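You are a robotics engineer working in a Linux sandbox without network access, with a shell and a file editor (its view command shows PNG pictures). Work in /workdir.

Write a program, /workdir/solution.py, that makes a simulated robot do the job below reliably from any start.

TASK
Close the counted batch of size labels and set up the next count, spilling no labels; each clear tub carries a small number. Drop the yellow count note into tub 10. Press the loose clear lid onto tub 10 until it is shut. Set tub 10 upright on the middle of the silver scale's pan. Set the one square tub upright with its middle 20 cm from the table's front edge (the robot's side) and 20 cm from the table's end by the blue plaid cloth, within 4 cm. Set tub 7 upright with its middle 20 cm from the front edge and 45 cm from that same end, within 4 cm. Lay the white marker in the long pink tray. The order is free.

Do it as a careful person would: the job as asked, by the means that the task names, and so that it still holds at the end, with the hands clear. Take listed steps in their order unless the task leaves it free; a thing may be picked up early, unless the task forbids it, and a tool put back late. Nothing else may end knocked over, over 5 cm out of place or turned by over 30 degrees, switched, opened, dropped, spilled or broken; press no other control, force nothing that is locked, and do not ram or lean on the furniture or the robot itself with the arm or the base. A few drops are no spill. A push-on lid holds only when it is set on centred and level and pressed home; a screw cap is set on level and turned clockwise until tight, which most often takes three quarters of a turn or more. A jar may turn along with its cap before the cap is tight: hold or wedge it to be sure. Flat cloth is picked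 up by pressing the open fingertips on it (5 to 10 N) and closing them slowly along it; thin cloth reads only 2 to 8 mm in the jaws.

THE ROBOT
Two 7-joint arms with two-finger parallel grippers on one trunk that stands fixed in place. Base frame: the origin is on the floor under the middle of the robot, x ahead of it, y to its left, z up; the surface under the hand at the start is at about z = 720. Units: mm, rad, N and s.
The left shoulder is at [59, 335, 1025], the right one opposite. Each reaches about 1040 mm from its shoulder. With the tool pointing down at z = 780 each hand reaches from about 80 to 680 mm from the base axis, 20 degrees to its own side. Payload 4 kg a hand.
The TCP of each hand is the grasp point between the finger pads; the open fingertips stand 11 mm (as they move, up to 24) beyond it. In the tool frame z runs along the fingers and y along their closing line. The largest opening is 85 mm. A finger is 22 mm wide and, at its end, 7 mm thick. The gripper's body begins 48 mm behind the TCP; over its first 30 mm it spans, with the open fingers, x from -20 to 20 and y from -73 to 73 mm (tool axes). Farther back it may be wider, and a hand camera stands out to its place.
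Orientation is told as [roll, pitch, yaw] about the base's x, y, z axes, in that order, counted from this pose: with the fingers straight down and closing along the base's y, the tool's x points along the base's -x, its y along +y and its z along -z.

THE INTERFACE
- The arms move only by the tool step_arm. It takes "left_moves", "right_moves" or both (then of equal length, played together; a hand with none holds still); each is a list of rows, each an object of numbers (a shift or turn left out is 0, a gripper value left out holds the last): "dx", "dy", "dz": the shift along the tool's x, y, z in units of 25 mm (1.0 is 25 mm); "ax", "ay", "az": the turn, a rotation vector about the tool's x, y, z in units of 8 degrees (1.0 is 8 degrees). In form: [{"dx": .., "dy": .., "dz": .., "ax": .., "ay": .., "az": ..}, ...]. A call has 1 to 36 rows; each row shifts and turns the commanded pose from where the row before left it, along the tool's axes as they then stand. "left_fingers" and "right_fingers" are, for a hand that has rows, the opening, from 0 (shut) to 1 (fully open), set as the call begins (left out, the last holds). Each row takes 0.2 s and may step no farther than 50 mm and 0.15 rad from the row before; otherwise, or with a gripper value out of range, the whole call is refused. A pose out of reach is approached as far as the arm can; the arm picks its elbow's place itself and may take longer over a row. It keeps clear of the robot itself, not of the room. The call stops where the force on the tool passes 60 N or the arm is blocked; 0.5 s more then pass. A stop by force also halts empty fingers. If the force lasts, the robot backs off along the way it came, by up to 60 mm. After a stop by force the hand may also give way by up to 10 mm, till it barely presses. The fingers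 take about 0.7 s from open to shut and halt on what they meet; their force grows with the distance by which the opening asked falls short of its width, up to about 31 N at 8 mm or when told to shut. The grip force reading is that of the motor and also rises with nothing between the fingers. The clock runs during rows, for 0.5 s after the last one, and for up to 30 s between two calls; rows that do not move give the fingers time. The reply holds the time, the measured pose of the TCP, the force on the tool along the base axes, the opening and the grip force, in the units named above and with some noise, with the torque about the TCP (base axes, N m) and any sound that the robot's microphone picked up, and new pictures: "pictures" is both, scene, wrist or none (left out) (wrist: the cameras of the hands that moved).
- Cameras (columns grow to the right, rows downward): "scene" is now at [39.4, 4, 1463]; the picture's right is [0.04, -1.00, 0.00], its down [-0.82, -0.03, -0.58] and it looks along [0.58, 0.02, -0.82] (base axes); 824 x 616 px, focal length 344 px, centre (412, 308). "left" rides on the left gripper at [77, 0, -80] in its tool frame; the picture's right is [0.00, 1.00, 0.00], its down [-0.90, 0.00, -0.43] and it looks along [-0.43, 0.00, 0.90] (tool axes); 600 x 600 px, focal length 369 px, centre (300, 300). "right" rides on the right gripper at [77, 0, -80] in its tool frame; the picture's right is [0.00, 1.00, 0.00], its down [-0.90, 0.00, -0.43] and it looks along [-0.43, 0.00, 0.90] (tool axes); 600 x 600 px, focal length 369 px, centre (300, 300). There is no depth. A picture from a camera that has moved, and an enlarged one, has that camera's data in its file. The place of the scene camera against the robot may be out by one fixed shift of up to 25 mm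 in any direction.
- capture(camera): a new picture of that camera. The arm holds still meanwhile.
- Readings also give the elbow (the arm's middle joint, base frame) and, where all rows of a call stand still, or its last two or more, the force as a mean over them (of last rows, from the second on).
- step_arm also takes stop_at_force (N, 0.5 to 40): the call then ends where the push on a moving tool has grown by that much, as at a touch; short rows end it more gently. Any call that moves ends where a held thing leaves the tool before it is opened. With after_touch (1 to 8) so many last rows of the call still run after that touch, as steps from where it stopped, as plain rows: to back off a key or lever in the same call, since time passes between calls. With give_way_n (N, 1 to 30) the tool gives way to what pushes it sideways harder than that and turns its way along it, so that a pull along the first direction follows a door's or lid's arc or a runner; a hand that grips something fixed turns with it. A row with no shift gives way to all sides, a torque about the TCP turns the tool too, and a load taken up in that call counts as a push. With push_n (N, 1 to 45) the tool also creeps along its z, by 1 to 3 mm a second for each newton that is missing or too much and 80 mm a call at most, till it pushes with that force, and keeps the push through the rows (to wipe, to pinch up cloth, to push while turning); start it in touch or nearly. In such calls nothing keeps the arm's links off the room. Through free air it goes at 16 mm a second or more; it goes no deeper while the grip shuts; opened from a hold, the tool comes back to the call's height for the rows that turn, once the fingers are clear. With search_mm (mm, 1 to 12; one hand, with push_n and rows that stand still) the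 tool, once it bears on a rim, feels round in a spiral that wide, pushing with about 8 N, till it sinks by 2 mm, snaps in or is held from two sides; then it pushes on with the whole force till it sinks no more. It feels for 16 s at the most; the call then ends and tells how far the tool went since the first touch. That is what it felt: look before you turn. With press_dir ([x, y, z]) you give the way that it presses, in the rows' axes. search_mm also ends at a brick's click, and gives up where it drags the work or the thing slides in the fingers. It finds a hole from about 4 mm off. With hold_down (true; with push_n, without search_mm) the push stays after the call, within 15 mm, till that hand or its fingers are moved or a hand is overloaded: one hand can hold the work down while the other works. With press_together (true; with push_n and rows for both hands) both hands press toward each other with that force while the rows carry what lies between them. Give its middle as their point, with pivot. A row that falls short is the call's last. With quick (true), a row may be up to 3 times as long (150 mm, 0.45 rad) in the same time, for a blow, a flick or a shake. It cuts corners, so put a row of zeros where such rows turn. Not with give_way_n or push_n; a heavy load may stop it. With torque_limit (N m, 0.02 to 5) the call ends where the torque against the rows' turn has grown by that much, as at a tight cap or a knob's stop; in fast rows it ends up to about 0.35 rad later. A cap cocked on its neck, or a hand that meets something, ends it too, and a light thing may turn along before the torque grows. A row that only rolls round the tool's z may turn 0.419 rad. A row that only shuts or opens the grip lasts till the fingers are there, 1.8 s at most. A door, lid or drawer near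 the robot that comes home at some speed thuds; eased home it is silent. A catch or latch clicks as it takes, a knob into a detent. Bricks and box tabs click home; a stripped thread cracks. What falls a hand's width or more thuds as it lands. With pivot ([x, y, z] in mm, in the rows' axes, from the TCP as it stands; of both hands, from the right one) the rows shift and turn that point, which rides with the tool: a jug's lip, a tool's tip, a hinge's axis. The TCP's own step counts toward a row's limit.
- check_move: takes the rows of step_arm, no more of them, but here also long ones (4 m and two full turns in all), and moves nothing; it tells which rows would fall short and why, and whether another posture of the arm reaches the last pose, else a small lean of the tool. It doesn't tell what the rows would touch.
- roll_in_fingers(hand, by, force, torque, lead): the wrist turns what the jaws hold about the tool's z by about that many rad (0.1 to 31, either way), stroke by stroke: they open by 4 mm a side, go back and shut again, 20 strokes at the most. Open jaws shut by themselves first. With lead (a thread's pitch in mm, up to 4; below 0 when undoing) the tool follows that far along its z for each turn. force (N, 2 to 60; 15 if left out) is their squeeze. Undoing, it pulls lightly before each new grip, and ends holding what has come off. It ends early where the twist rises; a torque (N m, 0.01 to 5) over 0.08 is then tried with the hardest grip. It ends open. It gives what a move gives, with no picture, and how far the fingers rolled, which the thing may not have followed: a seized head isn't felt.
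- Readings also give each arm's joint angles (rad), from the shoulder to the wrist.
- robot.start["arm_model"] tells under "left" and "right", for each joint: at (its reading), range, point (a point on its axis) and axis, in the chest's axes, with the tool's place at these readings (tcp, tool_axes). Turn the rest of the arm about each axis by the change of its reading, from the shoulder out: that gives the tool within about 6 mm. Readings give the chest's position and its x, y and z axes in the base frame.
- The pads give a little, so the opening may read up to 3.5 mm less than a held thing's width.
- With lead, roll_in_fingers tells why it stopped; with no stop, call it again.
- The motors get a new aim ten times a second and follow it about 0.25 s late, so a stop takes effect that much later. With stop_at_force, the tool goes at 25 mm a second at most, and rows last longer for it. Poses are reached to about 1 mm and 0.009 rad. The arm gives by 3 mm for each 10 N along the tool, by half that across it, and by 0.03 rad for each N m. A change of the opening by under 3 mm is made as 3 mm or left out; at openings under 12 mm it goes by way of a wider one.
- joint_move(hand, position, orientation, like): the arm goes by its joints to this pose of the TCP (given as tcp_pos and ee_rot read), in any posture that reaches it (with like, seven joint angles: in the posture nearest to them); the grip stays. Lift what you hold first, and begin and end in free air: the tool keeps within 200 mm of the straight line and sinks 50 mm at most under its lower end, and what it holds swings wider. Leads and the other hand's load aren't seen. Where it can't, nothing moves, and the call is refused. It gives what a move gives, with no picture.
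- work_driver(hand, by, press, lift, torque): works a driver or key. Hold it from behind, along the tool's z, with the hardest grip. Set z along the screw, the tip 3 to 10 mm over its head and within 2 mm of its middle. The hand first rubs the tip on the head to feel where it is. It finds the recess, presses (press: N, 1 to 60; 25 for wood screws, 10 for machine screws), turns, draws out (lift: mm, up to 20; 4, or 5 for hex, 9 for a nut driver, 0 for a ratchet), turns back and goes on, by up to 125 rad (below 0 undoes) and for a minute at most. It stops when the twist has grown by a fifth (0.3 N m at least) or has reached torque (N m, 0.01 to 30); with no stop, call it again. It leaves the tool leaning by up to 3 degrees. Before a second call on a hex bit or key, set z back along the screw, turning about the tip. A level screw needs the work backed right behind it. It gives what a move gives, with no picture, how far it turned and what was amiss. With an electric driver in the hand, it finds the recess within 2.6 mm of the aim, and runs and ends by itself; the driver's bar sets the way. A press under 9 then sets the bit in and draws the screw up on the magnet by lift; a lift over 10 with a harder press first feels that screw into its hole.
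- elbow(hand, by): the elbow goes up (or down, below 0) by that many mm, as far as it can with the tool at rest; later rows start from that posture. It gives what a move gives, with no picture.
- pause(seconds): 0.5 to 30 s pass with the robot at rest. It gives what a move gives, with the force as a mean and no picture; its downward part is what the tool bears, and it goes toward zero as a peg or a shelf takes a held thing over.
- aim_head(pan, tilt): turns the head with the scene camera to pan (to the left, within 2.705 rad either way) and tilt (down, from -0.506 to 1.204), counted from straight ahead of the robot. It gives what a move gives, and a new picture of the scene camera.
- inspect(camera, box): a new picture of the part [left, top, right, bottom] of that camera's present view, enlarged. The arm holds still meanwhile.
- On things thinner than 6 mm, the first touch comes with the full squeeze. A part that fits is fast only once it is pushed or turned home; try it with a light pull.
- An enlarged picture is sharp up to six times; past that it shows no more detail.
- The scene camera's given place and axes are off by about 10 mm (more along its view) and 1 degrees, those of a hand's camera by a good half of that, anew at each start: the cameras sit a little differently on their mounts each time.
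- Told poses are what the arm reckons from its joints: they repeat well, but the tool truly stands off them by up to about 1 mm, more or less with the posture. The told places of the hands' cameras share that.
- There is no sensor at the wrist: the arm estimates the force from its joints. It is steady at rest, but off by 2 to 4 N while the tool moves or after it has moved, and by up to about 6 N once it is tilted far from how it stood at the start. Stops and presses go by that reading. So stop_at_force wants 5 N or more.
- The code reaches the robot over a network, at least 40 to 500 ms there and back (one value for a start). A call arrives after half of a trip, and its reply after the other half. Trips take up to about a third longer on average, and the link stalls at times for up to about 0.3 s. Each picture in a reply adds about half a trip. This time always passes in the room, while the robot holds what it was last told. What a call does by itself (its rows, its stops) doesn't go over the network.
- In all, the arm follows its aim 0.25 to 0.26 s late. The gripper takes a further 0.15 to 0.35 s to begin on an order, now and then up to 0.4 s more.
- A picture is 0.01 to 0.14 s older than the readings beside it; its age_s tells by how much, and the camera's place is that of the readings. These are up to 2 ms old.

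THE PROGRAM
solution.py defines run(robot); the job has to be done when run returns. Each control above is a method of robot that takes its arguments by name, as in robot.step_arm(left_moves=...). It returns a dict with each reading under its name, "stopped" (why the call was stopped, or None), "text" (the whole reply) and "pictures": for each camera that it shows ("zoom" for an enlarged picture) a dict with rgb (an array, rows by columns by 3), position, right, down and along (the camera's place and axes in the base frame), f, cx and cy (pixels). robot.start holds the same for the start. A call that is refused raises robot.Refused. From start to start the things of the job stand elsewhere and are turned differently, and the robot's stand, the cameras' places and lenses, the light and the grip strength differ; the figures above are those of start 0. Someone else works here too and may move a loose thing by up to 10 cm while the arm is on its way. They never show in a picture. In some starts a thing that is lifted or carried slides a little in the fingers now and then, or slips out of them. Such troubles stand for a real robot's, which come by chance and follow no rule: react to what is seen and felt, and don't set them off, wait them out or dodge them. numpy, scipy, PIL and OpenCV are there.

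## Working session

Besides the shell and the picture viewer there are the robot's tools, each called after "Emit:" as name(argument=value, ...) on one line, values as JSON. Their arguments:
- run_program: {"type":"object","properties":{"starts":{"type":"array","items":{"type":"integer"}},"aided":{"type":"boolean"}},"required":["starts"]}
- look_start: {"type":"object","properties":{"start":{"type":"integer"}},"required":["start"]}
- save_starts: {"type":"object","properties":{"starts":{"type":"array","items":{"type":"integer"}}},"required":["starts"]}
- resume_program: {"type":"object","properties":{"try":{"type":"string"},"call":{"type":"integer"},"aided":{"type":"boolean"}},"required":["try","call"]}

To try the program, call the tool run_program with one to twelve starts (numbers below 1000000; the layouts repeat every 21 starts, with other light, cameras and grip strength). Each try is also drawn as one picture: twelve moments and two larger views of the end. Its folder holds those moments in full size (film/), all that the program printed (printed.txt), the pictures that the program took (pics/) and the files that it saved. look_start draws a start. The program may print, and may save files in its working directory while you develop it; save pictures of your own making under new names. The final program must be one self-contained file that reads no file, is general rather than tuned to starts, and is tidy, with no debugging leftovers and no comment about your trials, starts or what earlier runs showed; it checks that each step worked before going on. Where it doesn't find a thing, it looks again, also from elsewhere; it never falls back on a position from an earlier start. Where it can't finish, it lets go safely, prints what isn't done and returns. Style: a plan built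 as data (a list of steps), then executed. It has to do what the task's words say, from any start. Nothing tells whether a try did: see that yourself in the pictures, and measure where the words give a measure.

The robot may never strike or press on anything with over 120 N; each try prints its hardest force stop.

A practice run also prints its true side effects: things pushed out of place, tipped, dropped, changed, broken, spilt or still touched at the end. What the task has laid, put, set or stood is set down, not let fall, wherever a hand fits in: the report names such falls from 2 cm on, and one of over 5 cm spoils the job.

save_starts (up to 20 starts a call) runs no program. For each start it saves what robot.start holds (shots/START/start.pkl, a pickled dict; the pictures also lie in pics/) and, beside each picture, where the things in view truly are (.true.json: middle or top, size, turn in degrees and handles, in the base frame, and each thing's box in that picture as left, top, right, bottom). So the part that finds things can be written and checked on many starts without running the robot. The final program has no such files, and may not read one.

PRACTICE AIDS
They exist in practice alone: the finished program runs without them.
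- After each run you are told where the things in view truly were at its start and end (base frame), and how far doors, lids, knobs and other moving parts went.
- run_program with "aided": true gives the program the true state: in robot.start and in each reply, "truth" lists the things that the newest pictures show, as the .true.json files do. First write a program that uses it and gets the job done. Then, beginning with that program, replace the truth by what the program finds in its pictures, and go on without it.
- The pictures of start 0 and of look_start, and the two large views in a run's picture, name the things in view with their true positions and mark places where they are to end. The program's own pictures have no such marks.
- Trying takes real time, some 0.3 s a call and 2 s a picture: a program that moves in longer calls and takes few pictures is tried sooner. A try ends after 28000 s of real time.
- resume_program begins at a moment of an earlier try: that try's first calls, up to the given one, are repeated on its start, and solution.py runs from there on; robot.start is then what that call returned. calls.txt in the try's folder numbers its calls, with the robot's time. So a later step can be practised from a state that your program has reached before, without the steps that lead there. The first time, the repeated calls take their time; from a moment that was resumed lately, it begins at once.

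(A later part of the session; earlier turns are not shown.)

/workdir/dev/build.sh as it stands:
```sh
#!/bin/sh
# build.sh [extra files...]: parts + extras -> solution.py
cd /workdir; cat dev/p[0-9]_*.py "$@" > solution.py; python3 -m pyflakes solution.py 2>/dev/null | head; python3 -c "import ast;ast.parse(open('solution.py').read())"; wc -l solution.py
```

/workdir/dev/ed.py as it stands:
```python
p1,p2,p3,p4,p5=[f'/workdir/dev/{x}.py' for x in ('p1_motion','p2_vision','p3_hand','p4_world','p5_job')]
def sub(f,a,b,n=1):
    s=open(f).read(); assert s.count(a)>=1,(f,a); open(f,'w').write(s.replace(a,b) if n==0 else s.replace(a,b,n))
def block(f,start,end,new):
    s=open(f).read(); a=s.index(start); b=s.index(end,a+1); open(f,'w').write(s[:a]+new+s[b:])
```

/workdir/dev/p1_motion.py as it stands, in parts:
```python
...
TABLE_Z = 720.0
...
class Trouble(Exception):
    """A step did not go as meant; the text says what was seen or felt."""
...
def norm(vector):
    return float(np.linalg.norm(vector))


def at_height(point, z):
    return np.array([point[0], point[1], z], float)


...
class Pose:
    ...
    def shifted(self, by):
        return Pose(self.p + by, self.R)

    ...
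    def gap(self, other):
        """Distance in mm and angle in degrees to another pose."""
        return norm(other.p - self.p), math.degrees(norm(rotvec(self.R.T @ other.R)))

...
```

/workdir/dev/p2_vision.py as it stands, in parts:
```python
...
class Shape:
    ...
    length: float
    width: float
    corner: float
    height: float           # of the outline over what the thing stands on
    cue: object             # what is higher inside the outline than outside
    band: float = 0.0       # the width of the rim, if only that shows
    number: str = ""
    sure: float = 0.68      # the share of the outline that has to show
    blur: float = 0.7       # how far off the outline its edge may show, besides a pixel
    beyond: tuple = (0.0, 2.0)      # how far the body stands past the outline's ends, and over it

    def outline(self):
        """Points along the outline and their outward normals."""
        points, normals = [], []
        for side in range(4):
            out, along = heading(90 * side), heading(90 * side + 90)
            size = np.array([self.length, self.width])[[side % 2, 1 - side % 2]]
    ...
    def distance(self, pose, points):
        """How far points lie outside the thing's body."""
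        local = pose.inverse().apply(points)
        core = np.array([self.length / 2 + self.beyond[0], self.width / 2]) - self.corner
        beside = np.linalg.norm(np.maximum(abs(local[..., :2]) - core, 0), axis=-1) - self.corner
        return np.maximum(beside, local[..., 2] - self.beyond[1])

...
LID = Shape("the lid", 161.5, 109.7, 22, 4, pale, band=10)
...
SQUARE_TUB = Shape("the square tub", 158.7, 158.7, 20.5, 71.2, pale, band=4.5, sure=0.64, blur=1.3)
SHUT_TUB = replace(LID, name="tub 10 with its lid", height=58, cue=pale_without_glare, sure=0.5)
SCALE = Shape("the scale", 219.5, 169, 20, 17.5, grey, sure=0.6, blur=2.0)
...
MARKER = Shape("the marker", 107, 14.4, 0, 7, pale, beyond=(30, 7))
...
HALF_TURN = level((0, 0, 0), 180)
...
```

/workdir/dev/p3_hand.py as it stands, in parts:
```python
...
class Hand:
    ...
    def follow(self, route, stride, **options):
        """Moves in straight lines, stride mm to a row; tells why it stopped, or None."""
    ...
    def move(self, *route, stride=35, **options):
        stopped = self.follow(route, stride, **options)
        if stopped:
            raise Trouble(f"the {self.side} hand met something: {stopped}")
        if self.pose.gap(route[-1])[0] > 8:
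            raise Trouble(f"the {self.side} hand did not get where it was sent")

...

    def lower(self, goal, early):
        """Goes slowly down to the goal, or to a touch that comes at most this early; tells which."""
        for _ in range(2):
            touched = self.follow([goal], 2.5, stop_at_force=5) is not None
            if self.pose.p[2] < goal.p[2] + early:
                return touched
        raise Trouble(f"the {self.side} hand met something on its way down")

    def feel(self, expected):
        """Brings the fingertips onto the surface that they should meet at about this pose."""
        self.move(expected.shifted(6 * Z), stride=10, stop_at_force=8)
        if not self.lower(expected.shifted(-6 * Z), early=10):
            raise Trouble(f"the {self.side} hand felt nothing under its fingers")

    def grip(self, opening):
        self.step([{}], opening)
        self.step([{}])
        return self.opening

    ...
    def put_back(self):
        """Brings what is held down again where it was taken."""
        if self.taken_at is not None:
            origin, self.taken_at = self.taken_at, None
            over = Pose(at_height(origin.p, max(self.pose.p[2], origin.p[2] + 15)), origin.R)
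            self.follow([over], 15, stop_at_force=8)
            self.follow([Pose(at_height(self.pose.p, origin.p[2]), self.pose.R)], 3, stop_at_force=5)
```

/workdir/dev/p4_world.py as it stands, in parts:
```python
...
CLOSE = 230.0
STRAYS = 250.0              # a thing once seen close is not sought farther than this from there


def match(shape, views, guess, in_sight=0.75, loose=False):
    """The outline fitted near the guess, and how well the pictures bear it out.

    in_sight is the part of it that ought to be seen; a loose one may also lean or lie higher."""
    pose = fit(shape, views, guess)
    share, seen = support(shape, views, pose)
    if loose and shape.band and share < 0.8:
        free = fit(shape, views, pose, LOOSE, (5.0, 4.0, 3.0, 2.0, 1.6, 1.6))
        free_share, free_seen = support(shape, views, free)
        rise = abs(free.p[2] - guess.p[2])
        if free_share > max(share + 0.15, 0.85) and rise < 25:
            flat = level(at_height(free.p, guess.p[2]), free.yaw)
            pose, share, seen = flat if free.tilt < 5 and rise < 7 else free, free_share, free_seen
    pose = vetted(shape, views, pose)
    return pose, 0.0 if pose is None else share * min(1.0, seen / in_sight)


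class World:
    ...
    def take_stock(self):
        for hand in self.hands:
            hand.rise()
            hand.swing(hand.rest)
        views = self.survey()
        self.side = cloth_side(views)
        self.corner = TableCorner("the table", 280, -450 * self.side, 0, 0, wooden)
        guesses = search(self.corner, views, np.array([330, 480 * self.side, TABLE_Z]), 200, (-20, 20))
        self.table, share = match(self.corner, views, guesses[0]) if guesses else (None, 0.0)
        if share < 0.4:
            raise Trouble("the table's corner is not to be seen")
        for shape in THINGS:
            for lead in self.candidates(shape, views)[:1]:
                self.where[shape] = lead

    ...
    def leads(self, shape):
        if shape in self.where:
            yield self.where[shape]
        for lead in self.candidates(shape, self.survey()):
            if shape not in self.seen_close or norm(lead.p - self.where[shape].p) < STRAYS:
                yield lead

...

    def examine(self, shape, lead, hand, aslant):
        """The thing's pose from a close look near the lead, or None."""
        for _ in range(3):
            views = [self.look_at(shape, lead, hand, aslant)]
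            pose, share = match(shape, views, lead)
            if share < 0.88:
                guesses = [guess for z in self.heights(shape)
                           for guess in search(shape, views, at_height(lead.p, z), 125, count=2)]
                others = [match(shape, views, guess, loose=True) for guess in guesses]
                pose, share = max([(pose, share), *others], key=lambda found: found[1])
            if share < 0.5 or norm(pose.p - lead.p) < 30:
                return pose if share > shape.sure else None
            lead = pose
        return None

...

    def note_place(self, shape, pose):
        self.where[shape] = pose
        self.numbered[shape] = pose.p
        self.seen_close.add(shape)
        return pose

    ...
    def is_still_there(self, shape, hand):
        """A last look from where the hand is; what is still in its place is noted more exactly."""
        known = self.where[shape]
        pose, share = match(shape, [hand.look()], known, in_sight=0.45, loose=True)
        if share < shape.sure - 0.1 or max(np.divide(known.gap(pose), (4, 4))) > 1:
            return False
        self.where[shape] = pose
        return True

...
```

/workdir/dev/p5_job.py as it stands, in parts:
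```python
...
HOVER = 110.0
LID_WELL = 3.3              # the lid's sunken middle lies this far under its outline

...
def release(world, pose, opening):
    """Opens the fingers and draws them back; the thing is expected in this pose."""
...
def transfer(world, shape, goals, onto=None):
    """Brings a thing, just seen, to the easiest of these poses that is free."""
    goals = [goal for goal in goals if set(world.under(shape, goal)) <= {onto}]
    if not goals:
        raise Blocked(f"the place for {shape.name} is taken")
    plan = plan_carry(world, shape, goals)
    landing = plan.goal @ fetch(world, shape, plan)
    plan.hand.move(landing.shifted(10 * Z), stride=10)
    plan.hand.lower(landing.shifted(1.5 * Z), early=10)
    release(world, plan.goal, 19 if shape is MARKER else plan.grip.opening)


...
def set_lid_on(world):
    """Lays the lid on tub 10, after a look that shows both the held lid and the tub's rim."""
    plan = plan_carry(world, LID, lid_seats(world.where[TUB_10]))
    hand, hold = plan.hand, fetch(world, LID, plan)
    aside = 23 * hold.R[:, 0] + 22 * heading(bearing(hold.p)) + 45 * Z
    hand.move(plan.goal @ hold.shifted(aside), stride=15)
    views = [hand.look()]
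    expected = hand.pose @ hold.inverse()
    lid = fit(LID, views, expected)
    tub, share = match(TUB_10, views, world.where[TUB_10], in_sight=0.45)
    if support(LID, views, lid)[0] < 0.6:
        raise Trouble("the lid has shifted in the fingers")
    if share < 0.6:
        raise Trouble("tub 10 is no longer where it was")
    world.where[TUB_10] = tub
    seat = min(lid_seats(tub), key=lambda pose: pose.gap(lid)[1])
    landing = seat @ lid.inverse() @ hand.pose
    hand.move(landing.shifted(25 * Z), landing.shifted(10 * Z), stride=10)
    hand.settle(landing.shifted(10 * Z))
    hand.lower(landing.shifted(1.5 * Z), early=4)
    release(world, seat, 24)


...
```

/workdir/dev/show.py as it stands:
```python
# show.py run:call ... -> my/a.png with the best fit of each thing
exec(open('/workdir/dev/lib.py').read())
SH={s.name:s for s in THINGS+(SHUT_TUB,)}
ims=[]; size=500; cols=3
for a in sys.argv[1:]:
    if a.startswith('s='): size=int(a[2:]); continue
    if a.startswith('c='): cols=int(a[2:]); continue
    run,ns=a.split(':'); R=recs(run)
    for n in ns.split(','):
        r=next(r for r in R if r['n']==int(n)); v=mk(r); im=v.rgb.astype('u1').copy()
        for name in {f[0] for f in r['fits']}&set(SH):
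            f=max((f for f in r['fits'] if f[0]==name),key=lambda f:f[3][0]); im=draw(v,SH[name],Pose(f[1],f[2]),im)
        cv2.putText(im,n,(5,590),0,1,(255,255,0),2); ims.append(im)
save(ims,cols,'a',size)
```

Emit:
resume_program(try="035_start1059", call=196, aided=true)

```text
start 1059: the program crashed; ended at 348 s after 2 calls; force stops 0; side effects: tub work is still touched; picture: runs/036_start1059/film.png
truly, at the start (base frame, mm): count note middle [540.0, 210.0, 721.0], its own corners [[511.0, 223.0, 722.0], [526.0, 182.0, 722.0], [569.0, 197.0, 720.0], [554.0, 238.0, 720.0]], 100% lying open; number 10 tub middle [507.0, -11.0, 749.0], turned 4.0 degrees; kitchen scale pan top [488.0, -350.0, 738.0], turned -90.0 degrees; marker pen middle [734.0, -42.0, 727.0], turned -37.0 degrees; pen tray top [625.0, -285.0, 724.0], turned -90.0 degrees; number 7 tub middle [828.0, -134.0, 742.0], turned -101.0 degrees; square number 8 tub middle [750.0, 156.0, 756.0], turned -90.0 degrees; kitchen scale middle [470.0, -350.0, 729.0], turned -90.0 degrees; xxxl size label middle [697.0, 193.0, 727.0], its own corners [[703.0, 206.0, 725.0], [689.0, 204.0, 725.0], [692.0, 180.0, 727.0], [706.0, 182.0, 728.0]], 100% lying open; xxxl size label middle [700.0, 164.0, 729.0], its own corners [[709.0, 174.0, 730.0], [695.0, 177.0, 729.0], [691.0, 153.0, 728.0], [704.0, 151.0, 730.0]], 100% lying open; xxxl size label middle [692.0, 132.0, 728.0], its own corners [[698.0, 144.0, 730.0], [686.0, 143.0, 725.0], [685.0, 120.0, 726.0], [698.0, 120.0, 733.0]], 100% lying open; xxxl size label middle [705.0, 186.0, 730.0], its own corners [[709.0, 172.0, 731.0], [718.0, 182.0, 733.0], [702.0, 199.0, 728.0], [692.0, 189.0, 728.0]], 100% lying open;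 xxxl size label middle [707.0, 158.0, 731.0], its own corners [[699.0, 147.0, 732.0], [693.0, 159.0, 732.0], [715.0, 169.0, 730.0], [721.0, 156.0, 730.0]], 100% lying open; xxl size label middle [701.0, 148.0, 727.0], its own corners [[703.0, 134.0, 726.0], [690.0, 140.0, 725.0], [699.0, 162.0, 728.0], [712.0, 156.0, 728.0]], 100% lying open; xxxl size label middle [698.0, 124.0, 729.0], its own corners [[694.0, 137.0, 727.0], [707.0, 135.0, 731.0], [703.0, 111.0, 731.0], [690.0, 113.0, 728.0]], 100% lying open; xxxl size label middle [711.0, 157.0, 732.0], its own corners [[698.0, 154.0, 733.0], [707.0, 144.0, 734.0], [725.0, 160.0, 730.0], [715.0, 171.0, 731.0]], 100% lying open
truly, at the end (base frame, mm): number 10 tub middle [487.0, -349.0, 767.0], turned 1.0 degrees; kitchen scale pan top [488.0, -350.0, 738.0], turned -90.0 degrees; marker pen middle [628.0, -287.0, 731.0], turned 1.0 degrees; pen tray top [625.0, -285.0, 724.0], turned -90.0 degrees; number 7 tub middle [828.0, -134.0, 742.0], turned -101.0 degrees; square number 8 tub middle [538.0, 237.0, 756.0], turned -90.0 degrees; xxxl size label middle [484.0, 245.0, 729.0], its own corners [[493.0, 255.0, 730.0], [480.0, 258.0, 728.0], [475.0, 234.0, 727.0], [489.0, 232.0, 730.0]], 100% lying open; xxxl size label middle [495.0, 240.0, 731.0], its own corners [[486.0, 229.0, 732.0], [481.0, 242.0, 731.0], [503.0, 251.0, 730.0], [508.0, 238.0, 731.0]], 100% lying open; xxxl size label middle [490.0, 269.0, 730.0], its own corners [[493.0, 255.0, 731.0], [503.0, 265.0, 732.0], [487.0, 282.0, 727.0], [477.0, 272.0, 728.0]], 100% lying open; xxxl size label middle [487.0, 264.0, 726.0], its own corners [[498.0, 255.0, 726.0], [485.0, 250.0, 728.0], [476.0, 272.0, 725.0], [488.0, 277.0, 725.0]], 100% lying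 open; xxl size label middle [487.0, 229.0, 727.0], its own corners [[489.0, 215.0, 725.0], [476.0, 220.0, 724.0], [485.0, 242.0, 728.0], [498.0, 237.0, 728.0]], 100% lying open; xxxl size label middle [491.0, 248.0, 726.0], its own corners [[486.0, 261.0, 725.0], [478.0, 250.0, 726.0], [496.0, 235.0, 725.0], [505.0, 246.0, 726.0]], 100% lying open; xxxl size label middle [495.0, 229.0, 729.0], its own corners [[497.0, 216.0, 727.0], [484.0, 221.0, 727.0], [494.0, 243.0, 730.0], [507.0, 238.0, 729.0]], 100% lying open; xxxl size label middle [484.0, 274.0, 726.0], its own corners [[488.0, 287.0, 725.0], [475.0, 285.0, 724.0], [479.0, 261.0, 727.0], [493.0, 264.0, 728.0]], 100% lying open; xxxl size label middle [481.0, 213.0, 728.0], its own corners [[487.0, 225.0, 729.0], [474.0, 225.0, 725.0], [474.0, 201.0, 727.0], [487.0, 201.0, 732.0]], 100% lying open; xxxl size label middle [499.0, 265.0, 729.0], its own corners [[508.0, 254.0, 729.0], [513.0, 268.0, 730.0], [490.0, 275.0, 728.0], [485.0, 262.0, 729.0]], 100% lying open
truly, parts that move: kitchen scale tare button slides from 0 (shut) to 2 (open) mm: -0 at the start, -0 to -0 on the way, -0 at the end
[{'name': 'square number 8 tub', 'centre': [538.0, 237.0, 756.0], 'size': [159.0, 159.0, 72.0], 'yaw': -90.0, 'tilt': 0, 'foot_top_z': [720.0, 793.0]}]
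Traceback (most recent call last):
  File "solution.py", line 1473, in run
    o=w.link('capture',camera='left'); print([t for t in o['truth'] if 'square' in t['name']]); print(o['left_tcp_pos'],o['left_grip_width'])
                                                                                                      ~^^^^^^^^^^^^^^^^
KeyError: 'left_tcp_pos'
```

```bash
cd /workdir && grep -E "^\[(178|181)\]" runs/035_start1058/log.txt | cut -c1-120; python3 dev/show.py 035_start1059:206,$(grep -E "fit the square" runs/035_start1059/log.txt | tail -1 | sed 's/\].*//;s/\[//'),$(grep -E "fit tub 10 with" runs/035_start1059/log.txt | tail -1 | sed 's/\].*//;s/\[//')
```

```text
[178]    fit tub 10 with its lid [ 540.7 -250.5  795.5] yaw -0.2 tilt 0.0 s 0.93 v 0.56 
[178]    fit tub 10 with its lid [ 546.6 -254.3  778. ] yaw -0.2 tilt 0.0 s 0.79 v 0.72 
[178]    fit tub 10 with its lid [ 547.7 -254.8  775.8] yaw -0.3 tilt 0.7 s 0.79 v 0.74 
[178]    fit tub 10 with its lid [ 583.4 -228.5  778. ] yaw -90.2 tilt 0.0 s 0.46 v 0.90 
[178]    fit tub 10 with its lid [ 585.9 -229.5  773.1] yaw -90.3 tilt 1.7 s 0.50 v 0.90 
[178]    fit tub 10 with its lid [ 540.7 -250.5  795.5] yaw -0.2 tilt 0.0 s 0.93 v 0.56 
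[178]    fit tub 10 with its lid [ 576.7 -224.7  795.5] yaw -90.3 tilt 0.0 s 0.46 v 0.91 
[178]    fit tub 10 with its lid [ 573.8 -224.4  800.7] yaw -89.3 tilt 3.6 s 0.52 v 0.91 
[181]    fit tub 10 with its lid [ 543.8 -253.4  778. ] yaw -3.7 tilt 0.0 s 0.35 v 0.71 
[181]    fit tub 10 with its lid [ 542.3 -251.5  784.6] yaw -0.2 tilt 13.7 s 0.85 v 0.69 
[181] PRINT set tub 10 on the scale: tub 10 with its lid is no longer where it was
```

View /workdir/my/a.png

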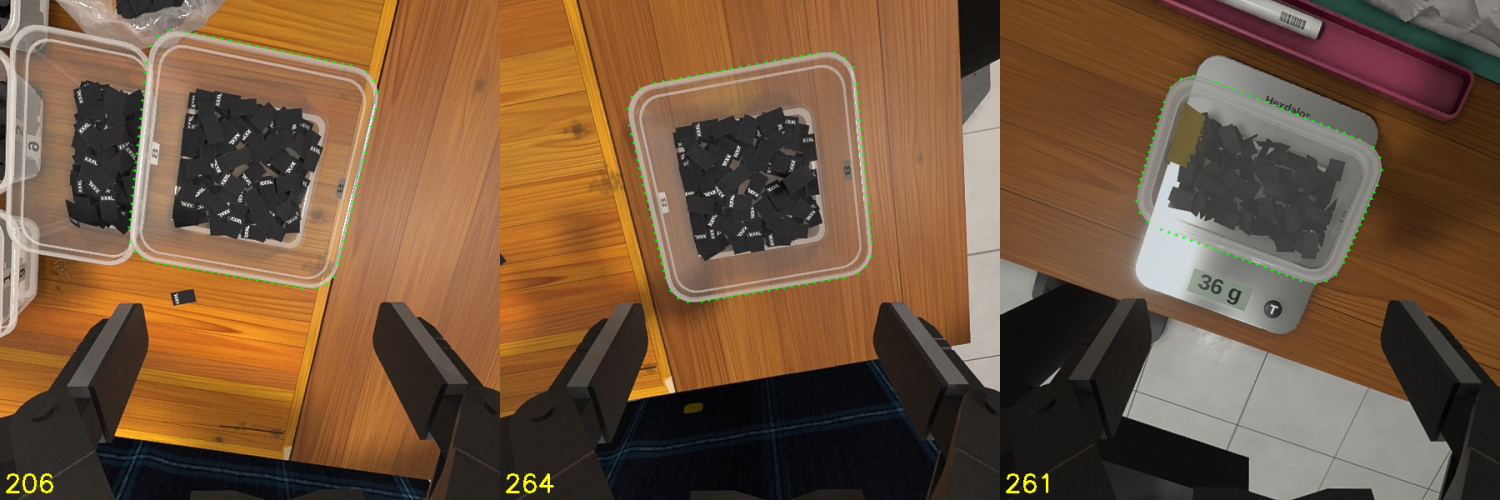

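```bash
cd /workdir && cat > dev/e.py <<'E'
exec(open('/workdir/dev/ed.py').read())
# vision
sub(p2,'''    blur: float = 0.7 ''','''    in_sight: float = 0.75  # the share of it that a close look has in sight, glare aside
    blur: float = 0.7 ''')
sub(p2,'''SHUT_TUB = replace(LID, name="tub 10 with its lid", height=58, cue=pale_without_glare, sure=0.5)''','''SHUT_TUB = replace(LID, name="tub 10 with its lid", height=58, cue=pale_without_glare, sure=0.5,
                   in_sight=0.5)''')
sub(p4,'def match(shape, views, guess, in_sight=0.75, loose=False):','def match(shape, views, guess, in_sight, loose=False):')
sub(p4,'match(self.corner, views, guesses[0])','match(self.corner, views, guesses[0], 0.6)')
sub(p4,'pose, share = match(shape, views, lead)','pose, share = match(shape, views, lead, shape.in_sight)')
sub(p4,'''                others = [match(shape, views, guess, loose=True) for guess in guesses]''','''                others = [match(shape, views, guess, shape.in_sight, loose=True)
                          for guess in guesses if self.is_borne(shape, guess)]''')
sub(p4,'known, in_sight=0.45, loose=True)','known, in_sight=0.45)')
sub(p4,'''    def examine(self''','''    def is_borne(self, shape, pose):
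        """Whether the height goes with the place: the shut tub stands high only on the scale."""
        if shape is not SHUT_TUB or SCALE not in self.where:
            return True
        over_scale = SCALE.distance(self.where[SCALE], at_height(pose.p, TABLE_Z)) < 0
        return over_scale == (pose.p[2] > TABLE_Z + shape.height + 8)

    def examine(self''')
sub(p4,'''            if shape not in self.seen_close or norm(lead.p - self.where[shape].p) < STRAYS:
                yield lead''','''            known = shape.band and shape in self.seen_close
            if not known or norm(lead.p - self.where[shape].p) < STRAYS:
                yield lead''')
sub(p4,'# a thing once seen close is not sought farther than this from there','# a tub once seen close is not sought farther than this from there')
sub(p4,'''    def note_place(self, shape, pose):
        self.where''','''    def note_place(self, shape, pose):
        if shape is SCALE and shape in self.seen_close and pose.gap(self.where[shape])[1] > 90:
            pose = pose @ HALF_TURN     # its display may be covered by now
        self.where''')
# setting down
block(p3,'    def lower(self, goal, early):','    def grip(self','''    def lower(self, goal, early):
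        """Goes slowly down to the goal or to a touch, and gives how far above the goal it ended.

        A touch that comes more than early mm too soon is felt for once more."""
        for _ in range(2):
            self.follow([goal], 2.5, stop_at_force=5)
            short = self.pose.p[2] - goal.p[2]
            if short < early:
                break
        return short

    def feel(self, expected):
        """Brings the fingertips onto the surface that they should meet at about this pose."""
        self.move(expected.shifted(6 * Z), stride=10, stop_at_force=8)
        if not 1.5 < self.lower(expected.shifted(-6 * Z), early=10) < 10:
            raise Trouble(f"the {self.side} hand did not feel the surface where it should be")

''')
sub(p3,'''            self.follow([Pose(at_height(self.pose.p, origin.p[2]), self.pose.R)], 3, stop_at_force=5)''','''            self.lower(Pose(at_height(self.pose.p, origin.p[2]), self.pose.R), early=4)''')
sub(p5,'''    plan.hand.move(landing.shifted(10 * Z), stride=10)
    plan.hand.lower(landing.shifted(1.5 * Z), early=10)
    release(world, plan.goal, 19 if shape is MARKER else plan.grip.opening)''','''    if plan.hand.lower(landing.shifted(1.5 * Z), early=4) > SLIDE:
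        raise Trouble(f"{shape.name} met something on its way down")
    release(world, plan.goal, 19 if shape is MARKER else plan.grip.opening)''')
sub(p5,'''    hand.lower(landing.shifted(1.5 * Z), early=4)
''','''    hand.lower(landing.shifted(1.5 * Z), early=3)
''')
sub(p5,'''LID_WELL = 3.3 ''','''SLIDE = 22.0                # a thing may have slid this far down in the fingers and touch early
LID_WELL = 3.3 ''')
E
python3 dev/e.py; grep -h -A1 "stop_at_force': 8" runs/035_*/log.txt | grep -B1 "stop_at_force': 5" | sed -E 's/\[ *([-0-9.]+) +([-0-9.]+) +([0-9.]+) *\] \[.*w/z\3 w/' | cut -c1-100 | head -24
```

```text
[51] t125 step_ l 1 {'stop_at_force': 8} z749.7 w 0.0 F [0.9, -0.7, 0.7] 
[52] t127 step_ l 5 {'stop_at_force': 5} z744.9 w's line, as far along as the tool got"]
--
[94] t211 step_ r 3 {'stop_at_force': 8} z750.4 w 26.0 F [0.9, -1.8, 0.1] 
[95] t212 step_ r 5 {'stop_at_force': 5} z745.6 w's line, as far along as the tool go"]
--
[103] t231 step_ r 21 {'stop_at_force': 8} z843.8 w 12.0 F [0.1, -0.5, -0.2] 
[104] t237 step_ r 33 {'stop_at_force': 5} z767.1 w's line, as far along as the tool g"]
--
[121] t273 step_ r 3 {'stop_at_force': 8} z751.4 w 26.5 F [0.0, -1.3, 0.4] 
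[122] t275 step_ r 5 {'stop_at_force': 5} z745.5 w's line, as far along as the tool go"]
--
[147] t313 step_ l 1 {'stop_at_force': 8} z806.1 w 0.0 F [1.3, -0.9, 0.8] 
[148] t315 step_ l 5 {'stop_at_force': 5} z800.1 w's line, as far along as the tool got"]
--
[167] t360 step_ l 3 {'stop_at_force': 8} z753. w 24.4 F [0.2, -2.4, 0.3] 
[168] t362 step_ l 5 {'stop_at_force': 5} z747.5 w's line, as far along as the tool got"]
--
[199] t427 step_ r 3 {'stop_at_force': 8} z804.7 w 26.0 F [0.8, -0.5, 0.8] 
[200] t428 step_ r 5 {'stop_at_force': 5} z799.1 w's line, as far along as the tool go"]
--
[51] t127 step_ l 1 {'stop_at_force': 8} z750.7 w 0.0 F [0.2, 1.2, 2.1] 
[52] t129 step_ l 5 {'stop_at_force': 5} z745.1 w's line, as far along as the tool got"]
--
```

```bash
cd /workdir && dev/build.sh dev/debug.py && python3 dev/t1.py 2>&1 | tail -5
```

```text
1550 solution.py
the lid right [ 550.   -119.85  747.  ] 0 z axis [ 0.  0. -1.] goal [487.  70. 779.] 9 [array([550., -70., 795.]), array([487., -70., 795.]), array([487.,  70., 795.])] 0.12
tub 10 with its lid right [494.8   20.76 800.  ] -171 z axis [ 0.  0. -1.] goal [ 538. -250.  796.] 0 [array([487.,  70., 812.]), array([ 538., -250.,  812.])] 0.14
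the square tub left [722.73 256.   796.71] 90 z axis [ 0.19 -0.   -0.98] goal [580. 350. 792.] 0 [array([800., 256., 810.]), array([650., 256., 810.]), array([580., 350., 810.])] 0.53
tub 7 right [802.   -21.29 768.27] -96 z axis [ 0.25  0.38 -0.89] goal [580. 100. 764.] -11 [array([878., -34., 788.]), array([728., -34., 788.]), array([580., 100., 788.])] 0.52
the marker right [777.04  49.05 746.65] -127 z axis [ 0.23  0.3  -0.93] goal [ 675. -140.  731.] 90 [array([777.,  49., 751.]), array([ 675., -140.,  751.])] 1.02
```

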